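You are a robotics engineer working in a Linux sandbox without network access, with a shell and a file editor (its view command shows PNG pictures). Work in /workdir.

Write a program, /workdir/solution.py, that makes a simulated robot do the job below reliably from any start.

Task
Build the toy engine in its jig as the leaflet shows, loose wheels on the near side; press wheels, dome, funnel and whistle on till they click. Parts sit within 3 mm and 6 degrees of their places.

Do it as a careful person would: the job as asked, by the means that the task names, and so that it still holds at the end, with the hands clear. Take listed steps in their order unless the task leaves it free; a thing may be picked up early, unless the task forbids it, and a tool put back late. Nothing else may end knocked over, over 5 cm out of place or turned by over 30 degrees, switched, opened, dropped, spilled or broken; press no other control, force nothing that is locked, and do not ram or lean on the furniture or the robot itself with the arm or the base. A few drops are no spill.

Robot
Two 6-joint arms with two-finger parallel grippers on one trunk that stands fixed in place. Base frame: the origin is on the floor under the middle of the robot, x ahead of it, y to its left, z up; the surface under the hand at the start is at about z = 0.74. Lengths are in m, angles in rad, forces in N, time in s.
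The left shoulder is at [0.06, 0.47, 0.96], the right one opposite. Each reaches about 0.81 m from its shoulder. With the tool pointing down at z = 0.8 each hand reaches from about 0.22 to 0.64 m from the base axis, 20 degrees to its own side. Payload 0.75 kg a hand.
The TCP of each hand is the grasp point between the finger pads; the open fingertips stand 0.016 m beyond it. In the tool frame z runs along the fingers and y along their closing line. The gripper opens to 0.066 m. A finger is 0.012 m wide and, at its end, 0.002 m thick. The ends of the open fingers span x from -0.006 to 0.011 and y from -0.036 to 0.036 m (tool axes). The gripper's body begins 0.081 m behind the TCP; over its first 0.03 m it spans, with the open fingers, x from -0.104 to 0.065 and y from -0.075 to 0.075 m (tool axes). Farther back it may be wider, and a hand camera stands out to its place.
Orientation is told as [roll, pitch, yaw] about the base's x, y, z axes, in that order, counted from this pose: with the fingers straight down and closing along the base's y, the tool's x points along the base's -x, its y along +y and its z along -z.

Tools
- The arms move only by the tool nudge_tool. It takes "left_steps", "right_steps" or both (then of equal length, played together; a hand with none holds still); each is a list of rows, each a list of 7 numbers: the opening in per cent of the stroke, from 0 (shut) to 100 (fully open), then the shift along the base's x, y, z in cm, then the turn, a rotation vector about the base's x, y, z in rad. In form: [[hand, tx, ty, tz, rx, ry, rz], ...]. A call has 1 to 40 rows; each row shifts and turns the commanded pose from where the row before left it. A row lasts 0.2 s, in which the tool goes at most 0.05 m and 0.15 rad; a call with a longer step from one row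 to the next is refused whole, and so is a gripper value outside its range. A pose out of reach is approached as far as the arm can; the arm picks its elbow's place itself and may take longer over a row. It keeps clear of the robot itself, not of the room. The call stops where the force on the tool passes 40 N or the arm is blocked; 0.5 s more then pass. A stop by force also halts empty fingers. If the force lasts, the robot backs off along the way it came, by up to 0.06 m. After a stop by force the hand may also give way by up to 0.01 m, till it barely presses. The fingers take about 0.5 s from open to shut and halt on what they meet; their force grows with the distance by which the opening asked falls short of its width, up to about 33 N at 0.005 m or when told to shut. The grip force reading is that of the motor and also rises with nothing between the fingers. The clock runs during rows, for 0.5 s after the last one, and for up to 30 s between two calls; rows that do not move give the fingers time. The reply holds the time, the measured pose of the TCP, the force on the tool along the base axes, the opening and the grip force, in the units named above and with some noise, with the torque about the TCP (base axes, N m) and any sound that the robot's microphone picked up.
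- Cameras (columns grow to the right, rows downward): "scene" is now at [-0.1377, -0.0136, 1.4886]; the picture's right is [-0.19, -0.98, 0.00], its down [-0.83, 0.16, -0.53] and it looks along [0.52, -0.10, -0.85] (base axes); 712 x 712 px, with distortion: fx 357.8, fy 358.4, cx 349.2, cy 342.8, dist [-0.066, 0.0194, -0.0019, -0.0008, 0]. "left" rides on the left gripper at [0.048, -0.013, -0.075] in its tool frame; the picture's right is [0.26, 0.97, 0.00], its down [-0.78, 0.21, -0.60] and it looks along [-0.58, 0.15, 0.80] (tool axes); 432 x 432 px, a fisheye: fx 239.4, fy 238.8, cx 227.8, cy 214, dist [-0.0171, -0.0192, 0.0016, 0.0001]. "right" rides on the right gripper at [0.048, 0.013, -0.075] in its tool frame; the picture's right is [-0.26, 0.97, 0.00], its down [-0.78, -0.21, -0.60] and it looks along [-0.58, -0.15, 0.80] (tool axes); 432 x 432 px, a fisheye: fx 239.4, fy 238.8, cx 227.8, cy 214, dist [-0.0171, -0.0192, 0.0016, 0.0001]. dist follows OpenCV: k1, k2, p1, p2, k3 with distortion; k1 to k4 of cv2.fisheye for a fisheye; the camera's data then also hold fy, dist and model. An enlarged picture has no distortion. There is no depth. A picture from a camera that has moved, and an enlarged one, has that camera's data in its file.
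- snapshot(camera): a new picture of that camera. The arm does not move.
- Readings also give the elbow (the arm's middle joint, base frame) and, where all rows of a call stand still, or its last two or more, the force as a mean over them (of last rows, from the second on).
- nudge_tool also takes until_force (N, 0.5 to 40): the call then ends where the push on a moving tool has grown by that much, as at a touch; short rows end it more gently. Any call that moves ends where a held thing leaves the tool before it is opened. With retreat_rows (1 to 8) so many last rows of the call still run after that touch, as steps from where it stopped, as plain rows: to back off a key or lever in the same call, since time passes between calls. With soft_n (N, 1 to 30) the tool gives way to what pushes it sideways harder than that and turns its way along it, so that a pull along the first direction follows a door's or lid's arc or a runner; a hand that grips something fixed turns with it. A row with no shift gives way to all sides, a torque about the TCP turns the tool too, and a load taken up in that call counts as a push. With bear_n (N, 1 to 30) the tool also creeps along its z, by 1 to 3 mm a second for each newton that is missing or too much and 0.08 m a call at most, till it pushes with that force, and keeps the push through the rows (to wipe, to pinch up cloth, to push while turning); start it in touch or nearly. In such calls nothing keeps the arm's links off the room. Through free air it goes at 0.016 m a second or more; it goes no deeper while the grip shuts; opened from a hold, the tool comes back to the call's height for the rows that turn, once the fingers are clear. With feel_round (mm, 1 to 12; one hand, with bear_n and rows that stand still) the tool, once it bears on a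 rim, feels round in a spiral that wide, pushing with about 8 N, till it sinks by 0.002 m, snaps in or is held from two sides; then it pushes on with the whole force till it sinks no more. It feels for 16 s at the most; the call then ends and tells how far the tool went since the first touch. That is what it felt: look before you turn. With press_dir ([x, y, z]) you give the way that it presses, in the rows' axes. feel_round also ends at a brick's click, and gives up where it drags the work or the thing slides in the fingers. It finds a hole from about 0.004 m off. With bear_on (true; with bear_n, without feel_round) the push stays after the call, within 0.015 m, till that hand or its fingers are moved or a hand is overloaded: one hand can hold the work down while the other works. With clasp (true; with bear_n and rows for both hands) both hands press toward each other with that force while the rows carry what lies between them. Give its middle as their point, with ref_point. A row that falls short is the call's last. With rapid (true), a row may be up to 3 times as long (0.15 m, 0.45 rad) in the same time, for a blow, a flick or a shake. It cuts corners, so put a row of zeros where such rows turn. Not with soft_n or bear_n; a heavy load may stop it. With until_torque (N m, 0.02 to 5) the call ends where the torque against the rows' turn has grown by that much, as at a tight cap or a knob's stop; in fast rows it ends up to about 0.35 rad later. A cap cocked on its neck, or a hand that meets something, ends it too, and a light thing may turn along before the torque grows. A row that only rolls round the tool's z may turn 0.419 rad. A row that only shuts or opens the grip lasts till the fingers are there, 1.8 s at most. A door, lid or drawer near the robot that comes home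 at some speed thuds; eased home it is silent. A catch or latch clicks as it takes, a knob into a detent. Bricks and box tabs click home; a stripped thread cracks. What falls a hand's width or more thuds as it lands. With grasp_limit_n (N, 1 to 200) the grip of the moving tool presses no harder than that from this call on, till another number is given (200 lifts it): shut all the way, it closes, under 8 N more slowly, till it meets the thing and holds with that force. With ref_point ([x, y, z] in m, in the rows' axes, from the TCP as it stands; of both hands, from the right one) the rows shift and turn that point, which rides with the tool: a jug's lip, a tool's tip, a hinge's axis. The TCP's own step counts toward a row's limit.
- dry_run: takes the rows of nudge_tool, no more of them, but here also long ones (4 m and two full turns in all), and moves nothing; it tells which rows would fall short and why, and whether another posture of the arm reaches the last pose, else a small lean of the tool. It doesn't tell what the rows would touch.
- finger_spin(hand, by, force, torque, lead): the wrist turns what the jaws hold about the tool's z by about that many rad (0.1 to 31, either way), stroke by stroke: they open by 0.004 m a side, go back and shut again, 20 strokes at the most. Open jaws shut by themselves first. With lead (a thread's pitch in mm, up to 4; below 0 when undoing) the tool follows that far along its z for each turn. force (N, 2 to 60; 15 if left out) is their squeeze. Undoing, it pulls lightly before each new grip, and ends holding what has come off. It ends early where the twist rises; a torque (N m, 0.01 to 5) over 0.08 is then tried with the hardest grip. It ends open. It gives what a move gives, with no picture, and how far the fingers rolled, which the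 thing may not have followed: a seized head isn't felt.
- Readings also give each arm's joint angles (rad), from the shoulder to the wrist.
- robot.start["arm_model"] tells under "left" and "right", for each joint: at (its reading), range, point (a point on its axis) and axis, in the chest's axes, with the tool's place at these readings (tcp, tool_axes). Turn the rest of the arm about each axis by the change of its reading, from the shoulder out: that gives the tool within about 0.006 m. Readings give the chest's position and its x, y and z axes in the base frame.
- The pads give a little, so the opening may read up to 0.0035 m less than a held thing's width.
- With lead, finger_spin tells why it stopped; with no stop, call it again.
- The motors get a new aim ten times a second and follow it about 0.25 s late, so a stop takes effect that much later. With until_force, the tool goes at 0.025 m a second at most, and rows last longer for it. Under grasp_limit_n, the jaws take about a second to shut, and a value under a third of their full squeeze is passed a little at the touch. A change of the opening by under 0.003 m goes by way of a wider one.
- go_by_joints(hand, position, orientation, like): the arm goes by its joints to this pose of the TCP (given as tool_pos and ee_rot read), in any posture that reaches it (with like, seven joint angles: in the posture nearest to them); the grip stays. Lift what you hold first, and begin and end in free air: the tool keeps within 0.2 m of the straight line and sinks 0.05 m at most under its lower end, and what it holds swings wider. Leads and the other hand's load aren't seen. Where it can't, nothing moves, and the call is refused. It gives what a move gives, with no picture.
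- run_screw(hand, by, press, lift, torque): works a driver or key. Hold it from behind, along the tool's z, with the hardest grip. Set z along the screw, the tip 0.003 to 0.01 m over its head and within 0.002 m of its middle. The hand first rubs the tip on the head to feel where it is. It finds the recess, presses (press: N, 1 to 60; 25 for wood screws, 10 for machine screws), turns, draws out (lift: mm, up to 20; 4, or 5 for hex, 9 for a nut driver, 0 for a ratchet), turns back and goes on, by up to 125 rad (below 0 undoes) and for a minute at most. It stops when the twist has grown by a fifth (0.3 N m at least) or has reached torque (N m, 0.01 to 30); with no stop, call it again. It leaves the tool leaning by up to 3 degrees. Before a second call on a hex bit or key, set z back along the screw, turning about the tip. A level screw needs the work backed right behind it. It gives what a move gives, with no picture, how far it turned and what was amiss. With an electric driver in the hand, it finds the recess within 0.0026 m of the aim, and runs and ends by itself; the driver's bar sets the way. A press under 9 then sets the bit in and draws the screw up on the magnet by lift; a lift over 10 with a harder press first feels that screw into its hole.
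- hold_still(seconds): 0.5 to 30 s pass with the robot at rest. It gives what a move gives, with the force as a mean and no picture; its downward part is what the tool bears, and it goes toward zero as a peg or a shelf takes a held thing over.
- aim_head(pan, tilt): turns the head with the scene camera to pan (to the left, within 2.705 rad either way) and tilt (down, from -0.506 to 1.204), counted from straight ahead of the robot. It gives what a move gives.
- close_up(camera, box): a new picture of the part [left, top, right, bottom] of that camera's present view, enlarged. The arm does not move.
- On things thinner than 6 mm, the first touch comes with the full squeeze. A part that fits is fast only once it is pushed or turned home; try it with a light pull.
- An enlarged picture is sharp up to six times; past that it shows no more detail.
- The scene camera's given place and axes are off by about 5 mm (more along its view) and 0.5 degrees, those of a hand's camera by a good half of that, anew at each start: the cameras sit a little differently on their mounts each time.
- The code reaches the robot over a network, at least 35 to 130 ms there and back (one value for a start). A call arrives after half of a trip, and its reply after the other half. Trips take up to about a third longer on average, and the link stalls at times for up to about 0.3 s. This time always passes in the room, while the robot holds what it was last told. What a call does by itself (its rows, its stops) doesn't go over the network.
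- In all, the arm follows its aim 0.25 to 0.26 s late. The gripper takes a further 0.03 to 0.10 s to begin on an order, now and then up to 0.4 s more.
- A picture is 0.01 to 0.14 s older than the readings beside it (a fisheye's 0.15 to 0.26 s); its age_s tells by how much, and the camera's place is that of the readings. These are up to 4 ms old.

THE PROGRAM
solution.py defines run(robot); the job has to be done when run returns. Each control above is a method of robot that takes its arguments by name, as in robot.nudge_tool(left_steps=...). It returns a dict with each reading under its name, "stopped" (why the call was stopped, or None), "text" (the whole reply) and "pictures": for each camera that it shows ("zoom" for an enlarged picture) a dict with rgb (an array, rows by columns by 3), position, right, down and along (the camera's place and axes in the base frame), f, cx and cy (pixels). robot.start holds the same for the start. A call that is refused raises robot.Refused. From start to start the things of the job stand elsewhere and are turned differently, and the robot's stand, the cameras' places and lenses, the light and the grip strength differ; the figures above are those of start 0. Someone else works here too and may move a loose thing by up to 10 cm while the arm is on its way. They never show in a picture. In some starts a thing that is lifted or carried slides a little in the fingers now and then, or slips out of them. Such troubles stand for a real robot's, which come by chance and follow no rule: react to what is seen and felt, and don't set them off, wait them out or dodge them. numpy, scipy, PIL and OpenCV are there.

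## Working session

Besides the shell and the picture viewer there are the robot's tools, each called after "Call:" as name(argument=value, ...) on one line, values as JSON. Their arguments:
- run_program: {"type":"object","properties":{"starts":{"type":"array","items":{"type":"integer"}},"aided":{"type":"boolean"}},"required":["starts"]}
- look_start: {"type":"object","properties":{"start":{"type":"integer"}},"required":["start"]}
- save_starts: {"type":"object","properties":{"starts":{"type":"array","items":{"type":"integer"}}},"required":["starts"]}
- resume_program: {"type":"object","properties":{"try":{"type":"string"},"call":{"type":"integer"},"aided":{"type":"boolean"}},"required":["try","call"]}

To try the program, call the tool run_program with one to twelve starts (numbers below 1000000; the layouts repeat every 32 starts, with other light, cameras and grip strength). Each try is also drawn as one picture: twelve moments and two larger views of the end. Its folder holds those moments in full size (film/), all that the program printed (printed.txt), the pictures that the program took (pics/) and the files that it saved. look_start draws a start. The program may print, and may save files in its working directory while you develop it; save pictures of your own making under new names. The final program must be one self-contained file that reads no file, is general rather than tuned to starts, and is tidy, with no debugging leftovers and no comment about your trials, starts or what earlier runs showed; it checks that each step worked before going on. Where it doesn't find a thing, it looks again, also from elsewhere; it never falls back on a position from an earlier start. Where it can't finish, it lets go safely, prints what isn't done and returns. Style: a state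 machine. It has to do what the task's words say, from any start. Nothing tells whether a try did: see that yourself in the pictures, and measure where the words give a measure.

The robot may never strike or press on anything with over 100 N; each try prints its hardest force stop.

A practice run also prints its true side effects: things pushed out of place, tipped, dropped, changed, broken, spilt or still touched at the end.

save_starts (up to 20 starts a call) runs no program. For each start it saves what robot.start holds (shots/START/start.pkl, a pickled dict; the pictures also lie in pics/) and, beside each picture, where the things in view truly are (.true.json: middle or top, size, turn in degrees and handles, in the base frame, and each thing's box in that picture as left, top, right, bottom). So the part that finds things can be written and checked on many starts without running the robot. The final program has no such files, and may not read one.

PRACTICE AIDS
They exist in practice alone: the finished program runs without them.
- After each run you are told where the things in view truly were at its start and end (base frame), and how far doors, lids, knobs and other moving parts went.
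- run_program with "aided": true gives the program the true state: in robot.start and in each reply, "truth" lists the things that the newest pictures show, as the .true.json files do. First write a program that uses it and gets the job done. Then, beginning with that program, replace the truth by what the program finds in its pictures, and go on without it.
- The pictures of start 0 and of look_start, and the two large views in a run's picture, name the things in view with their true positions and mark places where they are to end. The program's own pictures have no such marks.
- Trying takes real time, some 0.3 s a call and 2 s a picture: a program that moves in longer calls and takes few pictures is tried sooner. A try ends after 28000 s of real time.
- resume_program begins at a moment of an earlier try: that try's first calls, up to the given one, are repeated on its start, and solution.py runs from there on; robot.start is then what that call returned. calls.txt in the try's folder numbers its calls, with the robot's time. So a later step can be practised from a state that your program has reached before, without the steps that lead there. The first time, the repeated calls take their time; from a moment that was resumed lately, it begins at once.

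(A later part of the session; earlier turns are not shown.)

View /workdir/tmp/m.png

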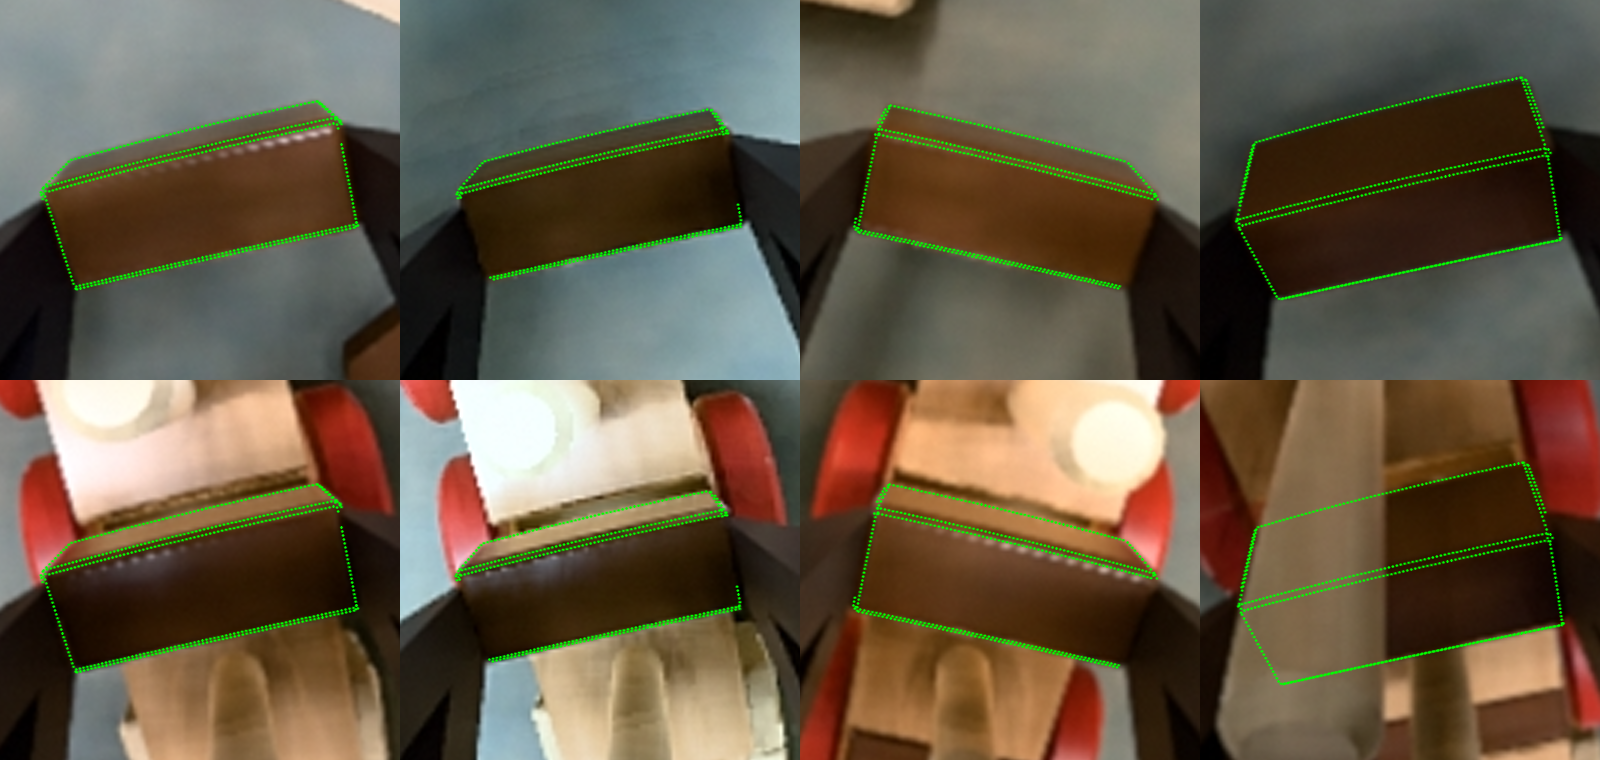

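```bash
cd /workdir; wc -l src/*; cat src/e_arm.py
```

```text
    90 src/a_math.py
   160 src/b_shape.py
   190 src/c_parts.py
   288 src/d_vision.py
   321 src/e_arm.py
   217 src/f_world.py
   484 src/g_plan.py
   205 src/h_eyes.py
   468 src/i_hands.py
   163 src/j_job.py
  2586 total
# ----------------------------------------------------------------------------- arms

SHOULDERS = {"left": np.array([0.06, 0.47, 0.96]), "right": np.array([0.06, -0.47, 0.96])}
UPPER_ARM, CRANK, FOREARM, HAND_LENGTH = 0.30586, 0.1961, 0.2999, 0.1998
JOINT_RANGE = np.array([(-1.75, 1.75), (-1.7, 1.21), (0.2, 3.0), (-2.2, 2.2), (0.13, 2.17), (-3.0, 3.0)]).T
JOINT_SIGNS = {"left": np.array([-1, 1, 1, -1, 1, -1]), "right": np.ones(6)}
COMPLIANCE = np.array([2.9, 2.9, 2.1, 4.0, 4.0, 4.0]) * 1e-3
REVERSAL_DOUBTS = np.array([3.0, 0.7, 1.5, 5.0, 5.0, 5.0]) * 1e-3
DOWN = np.diag([-1.0, 1.0, -1.0])
CAMERA_MOUNTS = {hand: pose((0.0481, -side * 0.0127, -0.0745), rot(Z * -side * 0.2588) @ rot(Y * -0.6395) @ rot(Z * np.pi / 2))
                 for hand, side in zip(HANDS, (1, -1))}


def about_y(angle):
    c, s = np.cos(angle), np.sin(angle)
    return np.array([[c, 0, s], [0, 1, 0], [-s, 0, c]])


def about_z(angle):
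    c, s = np.cos(angle), np.sin(angle)
    return np.array([[c, -s, 0], [s, c, 0], [0, 0, 1]])


def links(hand, q):
    """The tool's pose, and a point on each joint's axis with its direction."""
    waist = about_z(q[0])
    forearm = waist @ about_y(q[1] + q[2])
    rolled = forearm @ about_z(q[3])
    tool = rolled @ about_y(q[4]) @ about_z(q[5])
    shoulder = SHOULDERS[hand]
    elbow = shoulder + waist @ about_y(q[1] + CRANK)[:, 2] * UPPER_ARM
    wrist = elbow + forearm[:, 2] * FOREARM
    return (pose(wrist + tool[:, 2] * HAND_LENGTH, tool), np.array([shoulder, shoulder, elbow, elbow, wrist, wrist]),
            np.array([Z, waist[:, 1], waist[:, 1], forearm[:, 2], rolled[:, 1], tool[:, 2]]))


def forward(hand, q):
    return links(hand, q)[0]


def inverse(hand, tools):
    """The joint angles for tool poses, with the elbow up and the wrist unflipped; NaN out of reach."""
    x, y, z = np.moveaxis(tools[..., :3, 3] - tools[..., :3, 2] * HAND_LENGTH - SHOULDERS[hand], -1, 0)
    cosine = (x * x + y * y + z * z - UPPER_ARM ** 2 - FOREARM ** 2) / (2 * UPPER_ARM * FOREARM)
    waist, bend = np.arctan2(y, x), np.arccos(np.where(np.abs(cosine) < 1, cosine, np.nan))
    lean = np.arctan2(np.hypot(x, y), z) - np.arctan2(FOREARM * np.sin(bend), UPPER_ARM + FOREARM * cosine)
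    c, s, cp, sp = np.cos(waist), np.sin(waist), np.cos(lean + bend), np.sin(lean + bend)
    forearm = np.array([[c * cp, s * cp, -sp], [-s, c, 0 * c], [c * sp, s * sp, cp]])
    m = np.einsum("ij...,...jk->ik...", forearm, tools[..., :3, :3])
    return np.stack([waist, lean - CRANK, bend + CRANK, np.arctan2(m[1, 2], m[0, 2]),
                     np.arccos(m[2, 2].clip(-1, 1)), np.arctan2(m[2, 1], -m[2, 0])], -1)


def jacobian(hand, q, point=(0, 0, 0)):
    """How a point of the tool shifts and turns with each joint."""
    tool, points, axes = links(hand, q)
    return np.c_[np.cross(axes, apply(tool, point) - points), axes].T


def sag_and_friction(hand, q):
    """How far each joint hangs past its aim, and how far it trails its aim when it turns."""
    tool, points, axes = links(hand, q)
    centres = np.array([(points[1] + points[2]) / 2, (points[2] + points[4]) / 2, points[4] + 0.08 * tool[:3, 2]])
    weights = np.array([[0, 0, 0], [7.8, 5.9, 8.8], [0, 5.9, 8.8], [0, 0, 8.8], [0, 0, 8.8], [0, 0, 0]])
    torques = np.einsum("jm,jmk,jk->j", weights, np.cross(centres - points[:, None], -Z), axes)
    return (torques * COMPLIANCE,
            np.array([2.3, 1.2, 4.5, 2.8, 2.5, 3.5]) * 1e-3 + np.abs(torques) * (0, 1.6e-3, 0, 0, 0, 0))


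class Calibration:
    """How the hands and their cameras truly lie, as learnt from pictures of the jig and the fingers.

    The world is the frame in which the jig stands where the head camera put it. The unknowns are
    the robot's place in it and, for each arm, its foot, its joints' offsets and its camera's mount."""

    DOUBTS = np.r_[0.01, 0.01, 0.001, 0.001, 0.001, 0.01,
                   np.tile(np.r_[[0.001] * 6, 0.014, 0.012, 0.014, 0.04, 0.03, 0.03, 0.002, 0.002, 0.0035, [0.004] * 3], 2)]
    NOISE = np.diag([0.25 * MM] * 3 + [0.0012] * 3) ** 2

    def __init__(self, pivot):
        self.pivot, self.sightings, self.mounts = pivot, [], []
        self.errors, self.covariance = np.zeros(len(self.DOUBTS)), np.diag(self.DOUBTS ** 2)

    @staticmethod
    def columns(hand, group):
        first = 6 + 18 * HANDS.index(hand) + 6 * ("foot", "joints", "mount").index(group)
        return slice(first, first + 6)

    def base(self, hand):
        return motion(self.errors[:6] + self.errors[self.columns(hand, "foot")], self.pivot)

    def mount(self, hand):
        return stepped(CAMERA_MOUNTS[hand], self.errors[self.columns(hand, "mount")])

    def tool(self, hand, q):
        return self.base(hand) @ forward(hand, q + self.errors[self.columns(hand, "joints")])

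    def joints(self, hand, tools):
        return inverse(hand, inv(self.base(hand)) @ tools) - self.errors[self.columns(hand, "joints")]

    def camera(self, hand, q):
        """The camera's pose, and how it shifts and turns with each unknown."""
        tool, points, axes = links(hand, q + self.errors[self.columns(hand, "joints")])
        camera, turn = tool @ self.mount(hand), tool[:3, :3]
        slopes = np.zeros((6, len(self.errors)))
        slopes[:, :6] = np.eye(6)
        slopes[:3, 3:6] = np.cross(np.eye(3), camera[:3, 3] - self.pivot).T
        slopes[:, self.columns(hand, "foot")] = slopes[:, :6]
        slopes[:, self.columns(hand, "joints")] = np.c_[np.cross(axes, camera[:3, 3] - points), axes].T
        slopes[:, self.columns(hand, "mount")] = np.kron(np.eye(2), turn)
        return self.base(hand) @ camera, slopes

    def camera_doubt(self, hand, q):
        slopes = self.camera(hand, q)[1]
        return slopes @ self.covariance @ slopes.T + self.NOISE

    def add_sighting(self, hand, q, camera, covariance):
        self.sightings.append((hand, q, camera, np.linalg.inv(covariance + self.NOISE)))
        self.solve()

    def add_mount(self, hand, mount, covariance):
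        self.mounts.append((hand, mount, np.linalg.inv(covariance + self.NOISE * 2)))
        self.solve()

    def solve(self):
        """Least squares over all that was seen; what disagrees with the rest counts for less."""
        for attempt in range(3):
            rows = []
            for hand, q, seen, trust in self.sightings:
                camera, slopes = self.camera(hand, q)
                rows.append((slopes, difference(seen, camera), trust))
            for hand, seen, trust in self.mounts:
                rows.append((np.eye(len(self.errors))[self.columns(hand, "mount")], difference(seen, self.mount(hand)), trust))
            information = np.diag(self.DOUBTS ** -2.0)
            pull = -information @ self.errors
            for slopes, miss, trust in rows:
                extra = slopes @ self.covariance @ slopes.T
                weight = 1 / (1 + miss @ np.linalg.solve(np.linalg.inv(trust) + extra, miss) / 30)
                information = information + weight * slopes.T @ trust @ slopes
                pull = pull + weight * slopes.T @ trust @ miss
            self.errors = self.errors + np.linalg.solve(information, pull)
        self.covariance = np.linalg.inv(information)


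class Trouble(Exception):
    """A step did not work."""


class Link:
    """The robot, with its latest readings and the sounds heard since they were last asked for."""

    def __init__(self, robot):
        self.robot, self.readings, self.sounds = robot, dict(robot.start), []

    def call(self, control, **arguments):
        try:
            reply = getattr(self.robot, control)(**arguments)
        except self.robot.Refused as refusal:
            raise Trouble(f"{control} was refused: {refusal}") from refusal
        self.readings.update(reply)
        self.sounds += [line for line in reply["text"].splitlines() if line.startswith("heard")]
        return reply

    def clicked(self):
        sounds, self.sounds = self.sounds, []
        return any(word in sound for sound in sounds for word in ("snap", "click"))


def tolerance(x, y, z, turn):
    """Tolerances from millimetres along the axes and an angle about each."""
    return np.array([x * MM, y * MM, z * MM, turn, turn, turn])


class Arm:
    """Moves one hand along true poses in the world, making up for its joints' sag and friction.

    goal is where the joints are being steered to, and aim is what the motors are told for that."""

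    def __init__(self, link, hand, calibration):
        self.link, self.hand, self.calibration = link, hand, calibration
        self.opening, self.sides = FULL_GAP, np.zeros(6)
        self.read()
        self.anchor()

    def read(self):
        """Takes the joints' angles from their own coarse readings and from the finer pose of the tool."""
        readings = self.link.readings
        angles = np.array(readings[self.hand + "_joint angles"])[[0, 1, 3, 4, 5, 6]] * JOINT_SIGNS[self.hand]
        roll, pitch, yaw = readings[self.hand + "_ee_rot"]
        tool = pose(readings[self.hand + "_tool_pos"], about_z(yaw) @ about_y(pitch) @ rot(X * roll) @ DOWN)
        weights = np.repeat([6.0, 0.5], 3)
        rows = np.r_[jacobian(self.hand, angles) * weights[:, None], np.eye(6)]
        miss = np.r_[difference(tool, forward(self.hand, angles)) * weights, np.zeros(6)]
        self.q = angles + np.linalg.lstsq(rows, miss, rcond=None)[0]
        self.gap = readings[self.hand + "_finger_gap"]

    def anchor(self):
        """Infers the motors' aim from where the joints have come to rest in free air."""
        sag, friction = sag_and_friction(self.hand, self.q)
        self.goal, self.aim = self.q, self.q - sag + self.sides * friction

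    @property
    def tool(self):
        return self.calibration.tool(self.hand, self.q)

    def reach(self, tools):
        """The joint angles for tool poses; NaN where they are out of range."""
        q = self.calibration.joints(self.hand, tools)
        return np.where(((q > JOINT_RANGE[0]) & (q < JOINT_RANGE[1])).all(-1, keepdims=True), q, np.nan)

    def follow(self, path, **options):
        """Goes through the joint angles of a path, a row each."""
        if not np.isfinite(path).all():
            raise Trouble(f"a pose is out of the {self.hand} arm's reach")
        rows = []
        for q in path:
            turning = ((q - self.goal) * self.sides > 0) | (np.abs(q - self.goal) > 0.001)
            self.sides, self.goal = np.where(turning, np.sign(q - self.goal), self.sides), np.where(turning, q, self.goal)
            sag, friction = sag_and_friction(self.hand, self.goal)
            before, self.aim = self.aim, self.goal - sag + self.sides * friction
            step = difference(forward(self.hand, self.aim), forward(self.hand, before))
            count = int(max(norm(step[:3]) / 0.048, norm(step[3:]) / 0.145)) + 1
            rows += [[100 * float(np.clip(self.opening / FULL_GAP, 0, 1))] + (step * (100, 100, 100, 1, 1, 1) / count).tolist()] * count
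        for first_row in range(0, len(rows), 40):
            reply = self.link.call("nudge_tool", **{self.hand + "_steps": rows[first_row:first_row + 40]}, **options)
            self.read()
            if reply["stopped"]:
                self.sides = np.zeros(6)
                self.anchor()
                raise Trouble(f"the {self.hand} arm was stopped: {reply['stopped']}")

    def swing(self, goal):
        """Moves through free air, straight through the joints' angles, easing in and out."""
        self.anchor()
        path = np.linspace(self.q, goal, 17)
        poses = [forward(self.hand, q) for q in path]
        steps = np.array([difference(b, a) for a, b in zip(poses, poses[1:])])
        rows = np.r_[0, np.cumsum(np.linalg.norm(steps / np.repeat([0.032, 0.11], 3), axis=1))]
        marks = np.r_[0.4, np.arange(1.2, rows[-1] - 1.0, 1.0), rows[-1] - np.array([1.0, 0.4, 0.1, 0])]
        marks = np.unique(marks.clip(min(0.1, rows[-1]), rows[-1]))
        self.follow(np.stack([np.interp(marks, rows, column) for column in path.T], 1))

    def glide(self, target, stride=0.015):
        """Takes the tool straight to a pose through free air, easing in at the end."""
        self.anchor()
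        step = difference(target, self.tool)
        count = int(np.ceil(max(norm(step[:3]) / stride, norm(step[3:]) / 0.08, 1e-6)))
        shares = np.arange(1, count + 1) / count if count < 3 else np.r_[np.arange(1, count), count - 0.3, count] / count
        self.follow(self.calibration.joints(self.hand, np.array([stepped(self.tool, step * share) for share in shares])), soft_n=30)

    def shift(self, vector, stride=0.015):
        self.glide(shifted(self.tool, vector), stride)

    def miss(self, target, point):
        """How far a point of the tool has to shift, and the tool to turn, to get to the target."""
        return difference(target @ pose(point), self.tool @ pose(point))

    def steer(self, miss, point, tolerances, onward=np.zeros(3)):
        """Takes away a miss while going onward. A joint that has to turn back for the miss is used the least."""
        slopes = jacobian(self.hand, self.q, point)
        stride, scaled, doubts = np.linalg.solve(slopes, np.r_[onward, 0, 0, 0]), slopes / tolerances[:, None], np.full(6, 0.008)
        for _ in range(2):
            step = stride + np.linalg.solve(scaled.T @ scaled + np.diag(doubts ** -2.0), scaled.T @ (miss / tolerances))
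            doubts = np.where((step * self.sides < 0) & (np.abs(stride) < 0.002), REVERSAL_DOUBTS, 0.008)
        self.follow(np.linspace(self.goal, self.goal + step, 2 + int(norm(onward) / 0.005))[1:], soft_n=30)

    def lag(self, point):
        """How far a point of the tool is from where it is being steered to."""
        return self.miss(self.calibration.tool(self.hand, self.goal), point)[:3]

    def settle(self, target, tolerances, point=np.zeros(3), tries=6):
        """Corrects the tool's pose till each part of its miss is within the tolerances."""
        for _ in range(tries):
            miss = self.miss(target, point)
            excess = np.abs(miss / tolerances).max()
            if excess < 1:
                return
            if norm(self.lag(point)) > 8 * MM:
                raise Trouble(f"something holds the {self.hand} hand up")
            self.steer(miss, point, tolerances * 0.5 / max(1, excess / 2))

    def advance(self, target, point, way, end, stride, patience, gain=0.7):
        """Goes along a way till the target is no farther than end. Tells whether nothing held the tool up.

        It steers back to the line by a share of its miss; while something slows the tool, just its goal is kept on the line.
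        It gives up once the tool has fallen behind by patience, which presses with about a newton a millimetre."""
        behind, miss, lag = 0.0, self.miss(target, point), self.lag(point)
        while (left := miss[:3] @ way) > end + 0.4 * MM:
            onward, aside = min(stride, max(left - end, 1 * MM)), miss if behind < 1 * MM else np.r_[miss[:3] - lag, 0, 0, 0]
            self.steer((aside - np.r_[way * (aside[:3] @ way), 0, 0, 0]) * gain, point, tolerance(0.3, 0.3, 0.3, 0.004), way * onward)
            miss, lag = self.miss(target, point), self.lag(point)
            lost = onward - (left - miss[:3] @ way)
            behind = behind + lost if lost > 0.3 * onward else 0.0
            if behind > (patience if lag @ way > 0.7 * patience else 3 * patience) or norm(np.cross(lag, way)) > 7 * MM:
                return False
        return True

    def bear(self, force, point):
        """Loads the joints so that a point of the tool presses with a force on what it rests against."""
        goal = self.q + COMPLIANCE * (jacobian(self.hand, self.q, point)[:3].T @ force)
        self.follow(np.linspace(self.goal, goal, 4)[1:], soft_n=30)

    def rub(self, point, stroke):
        """Slides a point of the tool to and fro while it bears on a rim. Tells whether it has sunk in."""
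        level = apply(self.tool, point)[2]
        self.bear(-Z * 3.5, point)
        for side in [1] * 3 + [-1] * 6 + [1] * 7:
            self.steer(np.zeros(6), point, tolerance(1, 1, 1, 0.01), stroke * side)
            if apply(self.tool, point)[2] < level - 1.3 * MM:
                self.relax()
                return True
        return False

    def relax(self):
        self.bear(np.zeros(3), np.zeros(3))

    def set_gap(self, opening, grip=200):
        self.opening = opening
        self.follow([self.goal] * 4, grasp_limit_n=grip)
```

```bash
cd /workdir; cat src/i_hands.py | head -420
```

```text
# ----------------------------------------------------------------------------- handling

RETRY_OFFSETS = np.array([(0, 0, 0), (0, 0, 0), (0, 1.3, 0.012), (0, -1.3, -0.012), (1.3, 0, -0.012), (-1.3, 0, 0.012)]) * (MM, MM, 1)


class Load:
    """A part in the fingers. hold is where the hand is seen to be in the part's frame, and taken is where it closed."""

    def __init__(self, arm, thing, grasp, hold):
        self.arm, self.thing, self.grasp, self.hold, self.taken = arm, thing, grasp, hold, hold

    @property
    def place(self):
        return self.arm.tool @ inv(self.hold)

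    @property
    def firm(self):
        return -5 * MM < self.arm.gap - self.grasp.width < 3 * MM


class Hands:
    """What the arms can do with the parts. One arm works at a time, while the other is parked."""

    def __init__(self, link, eyes, arms, world):
        self.link, self.eyes, self.arms, self.world = link, eyes, arms, world
        self.calibrated, self.out, self.load, self.way_out = set(), None, None, None

    def along(self, vector):
        """A vector of the jig's frame in the world."""
        return self.world.jig[:3, :3] @ vector

    def park(self):
        if self.out:
            self.travel(self.out, PARKING[self.out.hand], self.out.opening)
            self.out = None

    def travel(self, arm, tool, opening=0.0):
        """Takes the hand to a pose by a way that clears everything, once the other arm is out of the way."""
        if self.out is not arm:
            self.park()
            self.out = arm
        goal = arm.calibration.joints(arm.hand, tool)
        if not np.isfinite(goal).all():
            raise Trouble(f"a pose is out of the {arm.hand} arm's reach")
        load = self.load.thing.kind.bodies(inv(self.load.hold)) if self.load else []
        cluster = Cluster(hand_bodies(np.eye(4), arm.gap) + (load or finger_bodies(np.eye(4), opening)))
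        planner = Planner(self.world, self.arms, self.world.bodies(self.load and self.load.thing))
        self.way_out = None
        for posture in planner.route(arm, cluster, goal, 0.02 if arm in self.calibrated else 0.045):
            if norm(posture - arm.goal) > 0.005:
                arm.swing(posture)
            arm.opening = opening

    def outlooks(self, arm, point, count):
        """Postures, well above everything, in which the hand's camera looks at a point."""
        random, planner, postures = np.random.default_rng(0), Planner(self.world, self.arms, self.world.bodies()), []
        toward = unit((SHOULDERS[arm.hand] - point) * (1, 1, 0))
        for _ in range(20 * count):
            place = point + toward * random.uniform(0, 0.3) + random.uniform((-0.1, -0.1, 0.12), (0.1, 0.1, 0.26))
            tool = pose(place, rot(np.r_[random.normal(0, 0.45, 2), 0]) @ rot(Z * random.uniform(-np.pi, np.pi)) @ DOWN)
            camera, q = tool @ CAMERA_MOUNTS[arm.hand], arm.reach(tool)
            if strain(q) < 2 and camera[:3, 2] @ unit(point + Z * 0.04 - camera[:3, 3]) > 0.88 and len(postures) < count:
                room, height = planner.clearance(arm, hand_cluster(66), q, 0.05)
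                postures += [(q, tool, point - camera[:3, 3])] if room >= 0.05 and height > 0.11 else []
        return postures

    def look_down(self, arm, point):
        """The hand's view of a point from steeply above and past the fingers; None if it cannot look there."""
        def flaw(posture):
            _, tool, sight = posture
            around = point + np.r_[np.eye(3), -np.eye(3)] * 0.025
            return unit(sight)[2] + sum(finger.hides(point - sight, around).mean() for finger in finger_bodies(tool, FULL_GAP))

        if not (postures := self.outlooks(arm, point, 60)):
            return None
        self.travel(arm, min(postures, key=flaw)[1], opening=FULL_GAP)
        return self.eyes.hand_view(arm)

    def examine(self, thing):
        """Looks for a part where it is believed to be, with one hand's camera and then the other's. Tells whether it is there."""
        arms = sorted(self.arms, key=lambda arm: norm(SHOULDERS[arm.hand] - thing.middle) - 0.1 * (arm is self.out))
        return any((view := self.look_down(arm, thing.middle)) and self.eyes.confirm(arm, view, thing) for arm in arms)

    def calibrate(self, arm):
        """Looks at the jig from the postures that tell the most about the arm, and at the fingers."""
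        def worth(k):
            distance = norm(postures[k][2])
            noise = np.repeat([distance ** 2 * 0.01, distance * 0.008], 3) ** 2
            return np.linalg.slogdet(arm.calibration.camera_doubt(arm.hand, postures[k][0]) / noise + np.eye(6))[1]

        postures, seen = self.outlooks(arm, self.world.jig[:3, 3], 150), 0
        for gap in [FULL_GAP, 0.02, 0.04] * 4:
            if seen < 7 and postures:
                self.travel(arm, postures.pop(max(range(len(postures)), key=worth))[1], opening=gap)
                view = self.eyes.hand_view(arm)
                seen += self.eyes.sight_engine(arm, view) is not None
                self.eyes.sight_fingers(arm, view)
        if seen < 4:
            raise Trouble(f"the {arm.hand} hand's camera does not find the jig")
        self.calibrated.add(arm)

    def sweep(self, fallen):
        """Looks over the table with the hands' cameras till all parts are found, first where the head cannot see."""
        jig = self.world.jig[:3, 3]
        for places in ([(-0.2, 0.12), (-0.2, 0.38)], [(0.1, 0.08), (0.12, 0.38), (-0.05, 0.3)]):
            for (arm, side), (x, y) in itertools.product(zip(self.arms, (1, -1)), places):
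                point = jig + (x, side * y, 0)
                if self.world.missing() and (view := self.look_down(arm, point)):
                    self.world.things += self.eyes.search(view, point, 0.2, self.world.missing(), fallen)

    def grasp(self, thing, choice):
        """Closes the fingers on a part. Tells whether it still lay where the choice was made for."""
        arm, grasp, turn = choice.arm, choice.grasp, inv(thing.pose) @ choice.place
        self.travel(arm, shifted(choice.tool @ BACK, Z * 0.025), opening=grasp.opening)
        for doubt, back in ((3 * MM, 0.022), (1 * MM, 0.004)):
            view = self.eyes.hand_view(arm)
            if not self.eyes.locate_loose(arm, view, thing, doubt, 12 * doubt):
                found = self.eyes.search(view, thing.middle, 0.14, [thing.kind], True, without=thing)
                if not found:
                    self.world.forget(thing)
                    raise Trouble(f"the {thing.kind.name} is not where it was")
                thing.pose = found[0].pose
                self.withdraw()
                return False
            target = thing.pose @ turn @ grasp.tool
            self.way_out = target @ BACK
            arm.glide(target @ pose(-Z * back))
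        arm.settle(target @ pose(-Z * back), tolerance(1.5, 1.5, 1.5, 0.03), PADS)
        arm.settle(target, tolerance(1, 1, 0.8, 0.03), PADS)
        arm.set_gap(0)
        off, closing = difference(inv(thing.pose @ turn) @ arm.tool, grasp.tool), grasp.tool[:3, 1]
        hold = stepped(grasp.tool, np.r_[off[:3] - closing * (off[:3] @ closing), closing * (off[3:] @ closing)])
        load = Load(arm, thing, grasp, hold)
        if not load.firm:
            arm.set_gap(grasp.opening)
            grasp.cost += 1
            raise Trouble(f"the fingers did not close squarely on the {thing.kind.name}")
        self.load, self.way_out = load, shifted(arm.tool, Z * LIFT)
        return True

    def withdraw(self):
        """Takes the hand out of the narrow place where it is, if it is in one."""
        if self.way_out is not None:
            target, self.way_out = self.way_out, None
            self.out.glide(target)

    def let_go(self, relaxed=True):
        """Opens the fingers so far that they keep as clear of the part as of its neighbours."""
        load, arm = self.load, self.load.arm
        planner = Planner(self.world, self.arms, self.world.bodies(load.thing))

        def room(gap):
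            cluster = hand_cluster(round(gap / MM))
            return min([(gap - load.grasp.width) / 2] + [planner.obstacles.clearance(cluster, arm.tool @ back, 0.01) + 1 * MM
                                                         for back in (np.eye(4), BACK)])

        if relaxed:
            arm.relax()
        load.thing.pose = load.place
        self.load, self.way_out = None, arm.tool @ BACK
        arm.set_gap(max(np.linspace(load.grasp.release, min(load.grasp.width + 0.022, FULL_GAP), 8), key=room))
        self.withdraw()

    def check_hold(self, view, doubt=1.0):
        """Sees how the part is held. Tells how well it shows."""
        load = self.load
        load.thing.pose = load.place
        close = self.eyes.enlarged(load.arm.hand, view, load.thing.middle, 0.035) if load.thing.kind is AXLE else view
        return self.eyes.sight_held(close, load, doubt) if load.firm else 0.0

    def learn_hold(self):
        """Sees how the part has been taken while it is still over the table, where it shows best."""
        if self.check_hold(self.eyes.hand_view(self.load.arm), doubt=2.4) < 0.45:
            raise Trouble(f"the {self.load.thing.kind.name} has not come up in the fingers as it was taken")
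        self.load.taken = self.load.hold

    def look(self, seat=np.eye(4)):
        """Checks the part in the fingers. Gives its seat on the engine, as the same picture shows it."""
        load, view = self.load, self.eyes.hand_view(self.load.arm)
        load.thing.pose = load.place
        fix = self.eyes.sight_engine(load.arm, view)
        if self.check_hold(view) < 0.45:
            raise Trouble(f"the {load.thing.kind.name} is not in the fingers as it was")
        return view, seat if fix is None else fix @ seat

    def set_down(self, choice):
        """Lowers the part till the table bears it; from higher up if it does not show how it is held."""
        load, arm = self.load, self.load.arm
        self.travel(arm, pose(Z * 0.035) @ choice.place @ load.hold)
        doubt = 1.5 * MM if self.check_hold(self.eyes.hand_view(arm), doubt=2.0) > 0.6 else 0.012
        target = choice.place @ load.hold
        self.way_out = shifted(target, Z * LIFT)
        arm.glide(shifted(target, Z * (4 * MM + 2 * doubt)))
        arm.advance(target, PADS, -Z, -doubt, 2.5 * MM, 2.5 * MM)
        self.let_go()
        load.thing.pose, load.thing.relays = choice.place, load.thing.relays + 1
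        if not self.eyes.locate_loose(arm, self.eyes.hand_view(arm), load.thing, 3 * MM, 0.2):
            raise Trouble(f"the {load.thing.kind.name} does not lie as it was set down")

    def unload(self):
        """Backs the hand out and sets down what it holds; a part that has left the fingers counts as missing."""
        self.withdraw()
        load = self.load
        if load and not load.firm:
            self.load = None
            self.world.things.remove(load.thing)
        elif load:
            load.thing.pose = load.place
            plan = plan_unloading(self.world, self.arms, load.thing, Choice(0, load.arm, load.grasp.slid(load.hold), load.place))
            if not plan:
                raise Trouble(f"there is no place to put the {load.thing.kind.name} down")
            self.set_down(plan.put)

    def rake(self, plan):
        """Pushes a part over the table with the lower end of the footplate, and lays that back."""
        load, arm, thing = self.load, self.load.arm, plan.raked
        self.travel(arm, pose(Z * 0.035) @ plan.put.place @ load.hold)
        self.look()
        start, corners = plan.put.place @ load.hold, apply(plan.put.place, PLATE.corners)
        self.way_out = shifted(start, Z * LIFT)
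        thing.relays += 1
        arm.glide(shifted(start, Z * 4 * MM))
        arm.settle(start, tolerance(2, 2, 1.2, 0.03), apply(inv(start), corners[corners[:, 2].argmin()]), tries=4)
        arm.glide(shifted(start, plan.stroke + unit(plan.stroke) * 8 * MM), 0.008)
        self.way_out, thing.pose = shifted(arm.tool, Z * LIFT - unit(plan.stroke) * 0.025), shifted(thing.pose, plan.stroke)
        self.withdraw()
        self.set_down(plan.pick)

    def hover(self, step, choice, offset):
        """Brings the part to an offset from its place. Gives that place, in a turn that suits how it is now held."""
        load = self.load
        self.learn_hold()
        for _ in range(3):
            place = pose(-Z * step.short) @ choice.place
            self.travel(load.arm, pose(self.along(offset)) @ place @ load.hold)
            view, _ = self.look()
            if (slide := np.abs(difference(load.hold, choice.grasp.tool) / tolerance(2, 2, 2, 0.04)).max()) < 1:
                break
            planner = Planner(self.world, [load.arm], self.world.bodies(load.thing))
            choices = planner.fits(step, [(load.arm, load.grasp.slid(load.hold))]).ranked(1)
            if not choices and slide > 2:
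                raise Trouble(f"the {step.kind.name} has slid too far in the fingers")
            choice = first(choices) or choice
            if norm(difference(pose(-Z * step.short) @ choice.place, place)) < 0.01:
                break
        return view, place

    def fit(self, step, choice):
        """Lowers the part onto the engine, searching a little if it lands on a rim. A cap is then pressed home."""
        load, arm = self.load, self.load.arm
        _, place = self.hover(step, choice, step.aside + Z * (step.catches[0] + 0.012))
        self.way_out, middle = arm.tool, apply(self.world.jig, (0, step.y, step.place[2, 3]))
        self.link.clicked()
        for x, y, turn in RETRY_OFFSETS:
            seated = self.aim(place, self.along(step.aside) + Z * (step.catches[0] + 0.005))
            target, point = motion(np.r_[self.along(step.aside) + (x, y, 0), 0, 0, turn], middle) @ seated, apply(inv(seated), middle)
            if self.lower(step, target, point):
                break
            arm.relax()
            arm.advance(shifted(arm.tool, Z * (step.catches[0] + arm.miss(target, point)[2])), point, Z, 0, 5 * MM, 8 * MM, gain=0.3)
        else:
            raise Trouble(f"{step} does not go in")
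        if step.kind in CAPS:
            load.thing.home = self.press(arm, apply(inv(load.hold), load.thing.kind.middle))
        if step.kind is AXLE:
            self.rest_axle(seated)
        self.let_go(relaxed=step.kind is not AXLE)
        load.thing.pose, load.thing.step = place, step

    def aim(self, place, offset):
        """Holds the part at an offset from its place and looks. Gives the hand's pose that would seat it."""
        load = self.load
        for _ in range(3):
            load.arm.glide(pose(offset) @ place @ load.hold)
            hold = load.hold
            seat = self.look(place)[1]
            if (np.abs(difference(load.hold, hold)) < tolerance(3, 3, 3, 0.04)).all():
                return seat @ load.hold
        raise Trouble(f"the {load.thing.kind.name} keeps sliding in the fingers")

    def lower(self, step, target, point):
        """Goes down past each catch in short strides, easing off where the part binds. Tells whether it got past them all."""
        arm = self.load.arm

        def descend(height, stride, patience, gain=0.7, enough=0.0):
            return arm.advance(target, point, -Z, height, stride, patience, gain) or -arm.miss(target, point)[2] < enough

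        def slide(height, gain):
            for stride in (4 * MM if step.kind is ROOF else 8 * MM, 3 * MM, 3 * MM):
                if descend(height, stride, 8 * MM, gain, enough=height + 2 * MM):
                    return True
                arm.relax()
            return False

        for catch in step.catches:
            if not slide(catch + 2.5 * MM, 0.7):
                return False
            arm.settle(shifted(target, Z * (catch + 2 * MM)), tolerance(0.5, 0.5, 2, 0.008), point, tries=3)
            past = functools.partial(descend, max(catch - 5 * MM, step.short), 2 * MM, 4 * MM, enough=catch - 3.5 * MM)
            if not (past() or step.kind is KEEPER and arm.rub(point, self.along(Y * 1 * MM)) and past(gain=0)):
                return False
        if step.kind is AXLE:
            return slide(3 * MM, 0.3)
        if slide(max(3 * MM, step.short), 0.3):
            descend(step.short or -1.5 * MM, 1.5 * MM, 2.5 * MM, gain=0)
        return True

    def rest_axle(self, level):
        """An axle only just balances in its slot: its wheel end is laid down first, and drawn lightly against the chassis."""
        arm, across = self.load.arm, self.along(Y)
        dipped = motion(np.r_[Z * 1 * MM - across * (arm.miss(level, PADS)[:3] @ across), across * 3 * DEG], apply(level, PADS)) @ level
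        arm.glide(shifted(dipped, self.along(np.array([2.5, 0, 1]) * MM)))
        if arm.advance(dipped, PADS, self.along(-X), 0.4 * MM, 1.5 * MM, 4 * MM, gain=0.5):
            arm.advance(dipped, PADS, self.along(-X), -2.5 * MM, 1.2 * MM, 1.8 * MM, gain=0.5)

    def press(self, arm, point):
        """Bears down harder and harder. Tells whether something has clicked."""
        for force in (5, 9, 14, 20):
            arm.bear(-Z * force, point)
            if self.link.clicked():
                return True
        return False

    def thread(self, step, choice):
        """Slides the wheel onto its axle, which is watched through the wheel's hole, and levels the two."""
        load, arm, axle = self.load, self.load.arm, self.world.in_line(AXLE, step)
        view, place = self.hover(step, choice, np.array([-0.025, 0, 0.042]))
        seen = self.eyes.sight_axle(self.eyes.enlarged(arm.hand, view, apply(axle.pose, Z * 0.06), 0.016), axle, 0.4)
        turn, way = rot(turn_between(place[:3, 2], axle.pose[:3, 2])) @ place[:3, :3], -axle.pose[:3, 2]

        def miss(distance=0.0):
            """What the hand has to do to hold the wheel's face in line with the axle, at a distance before its end."""
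            return arm.miss(pose(apply(axle.pose, Z * (AXLE.height + distance)), turn) @ load.hold, hub)

        def aside():
            return miss()[:3] - way * (miss()[:3] @ way)

        hub, fine = inv(load.hold)[:3, 3], tolerance(0.6, 0.2, 0.2, 0.005)
        self.way_out = pose(apply(axle.pose, Z * (AXLE.height + 0.018)), turn) @ load.hold
        arm.glide(shifted(self.way_out, way * 4 * MM))
        arm.settle(shifted(self.way_out, way * 9 * MM), tolerance(2, 1, 1, 0.015), hub, tries=4)
        for looks, allowed in enumerate(np.linspace(0.5, 1.4, 10) * MM):
            held, shows = self.eyes.sight_through_wheel(load, axle, (0.2, 0.8, 1.2))
            seen, hub = seen or shows, inv(load.hold)[:3, 3]
            if (left := miss()[:3] @ way) < 3.5 * MM and norm(aside()) < allowed and held and seen:
                break
            if looks > 2 and not seen:
                raise Trouble(f"the axle for {step} does not show")
            arm.steer(miss(max(left - 4 * MM, 2.3 * MM)), hub, fine)
        else:
            raise Trouble(f"{step} does not line up with its axle")
        start, stride, depth, axle.astray = axle.middle, left + 2.5 * MM, -left, True
        for _ in range(6):
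            arm.steer(np.r_[0.7 * aside(), 0, 0, 0], hub, fine, way * stride)
            if depth < 1 * MM and norm(aside()) > 2.6 * MM:
                raise Trouble(f"{step} has missed its axle")
            self.eyes.sight_through_wheel(load, axle, (1.0, 0.4, 0.4))
            depth, stride = -miss()[:3] @ way, 2.3 * MM
            if depth > 7 * MM or (axle.middle - start) @ way > 4.5 * MM or (place - load.place)[:3, 3] @ way < 2.5 * MM:
                break
        if depth < 4.5 * MM:
            raise Trouble(f"{step} does not go onto its axle")
        start = arm.tool
        end = pose(self.along(np.array([-0.8 * MM, (load.place - place)[:3, 3] @ self.along(Y), 0.5 * MM]))) @ place @ load.hold
        for share in (0.5, 1):
            arm.steer(arm.miss(stepped(start, difference(end, start) * share), hub), hub, fine)
        self.let_go()
        load.thing.pose, load.thing.step, axle.pose, axle.astray = place, step, self.world.jig @ axle.step.place, False

    def poke(self, thing, hub, radius, stroke):
        """Pushes a part toward its place with the shut fingers, and stays there. Tells how far short they came to rest."""
        thing.pose = self.world.jig @ thing.step.place
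        choice = Planner(self.world, self.arms, self.world.bodies(thing)).pokes(thing, apply(thing.pose, hub), radius, stroke)
        if not choice:
            return None
        arm, start = choice.arm, shifted(choice.tool, -stroke)
        self.travel(arm, shifted(start, Z * 0.025))
        self.way_out = arm.tool
        self.eyes.sight_engine(arm, self.eyes.hand_view(arm), without=thing)
        arm.glide(shifted(start, Z * 5 * MM))
        arm.settle(start, tolerance(1.5, 1.5, 1, 0.03), PADS, tries=3)
        arm.advance(choice.tool, PADS, unit(stroke), -5 * MM, 3 * MM, 4.5 * MM)
        return arm.miss(choice.tool, PADS)[:3] @ unit(stroke)

    def push_flush(self, axle):
        """Pushes an axle in till its fixed wheel lies against the chassis."""
        stroke, axle.astray = 0.017 if axle.astray else 0.011, False
        if self.poke(axle, np.zeros(3), 0.015, self.along(-X * stroke)) is not None:
            self.out.relax()
            self.out.shift(self.along(X * 4 * MM))
            self.withdraw()

    def push_down(self, thing):
        """Pushes a part down from above, beside the peg if that stands out of it."""
        top = Z * thing.kind.height + X * 0.013 * (thing.kind in (SMOKEBOX, CAB, ROOF))
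        high = max(0, thing.middle[2] - apply(self.world.jig @ thing.step.place, thing.kind.middle)[2])
        self.link.clicked()
        if (short := self.poke(thing, top, 0, -Z * (high + 8 * MM))) is None:
            raise Trouble(f"no hand can get at {thing.step} to press it")
        thing.home = self.press(self.out, PADS) if thing.kind in CAPS else abs(short) < 2.5 * MM
        self.out.relax()
        self.withdraw()
        if short < -3.5 * MM and not thing.home:
            self.world.things.remove(thing)
            raise Trouble(f"the fingers do not feel {thing.step}")

    def pinch(self, wheel):
        """Presses a wheel onto its axle: one fingertip bears on the far wheel's tread while the other closes on the hub."""
        world, axle = self.world, self.world.in_line(AXLE, wheel.step)
        others = [body for thing in world.things if thing not in (wheel, axle) for body in thing.bodies]
        choice = Planner(world, self.arms, world.fixtures() + [Body(JIG, world.jig)] + others).pinches(wheel.step)
        if not choice:
            raise Trouble(f"no hand can get at {wheel.step} to press it")
        arm, outward, tip = choice.arm, choice.place[:3, 2], inv(choice.grasp.tool)[:3, 3]
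        astride = shifted(choice.tool, self.along(-X * 4 * MM))
        self.travel(arm, shifted(astride, outward * 0.028), opening=FULL_GAP)
        self.way_out = arm.tool
        arm.settle(shifted(astride, outward * 0.028), tolerance(1, 2, 2, 0.02), tip, tries=2)
        arm.advance(astride, tip, -outward, 7 * MM, 5 * MM, 5 * MM)
        view = self.eyes.hand_view(arm)
```

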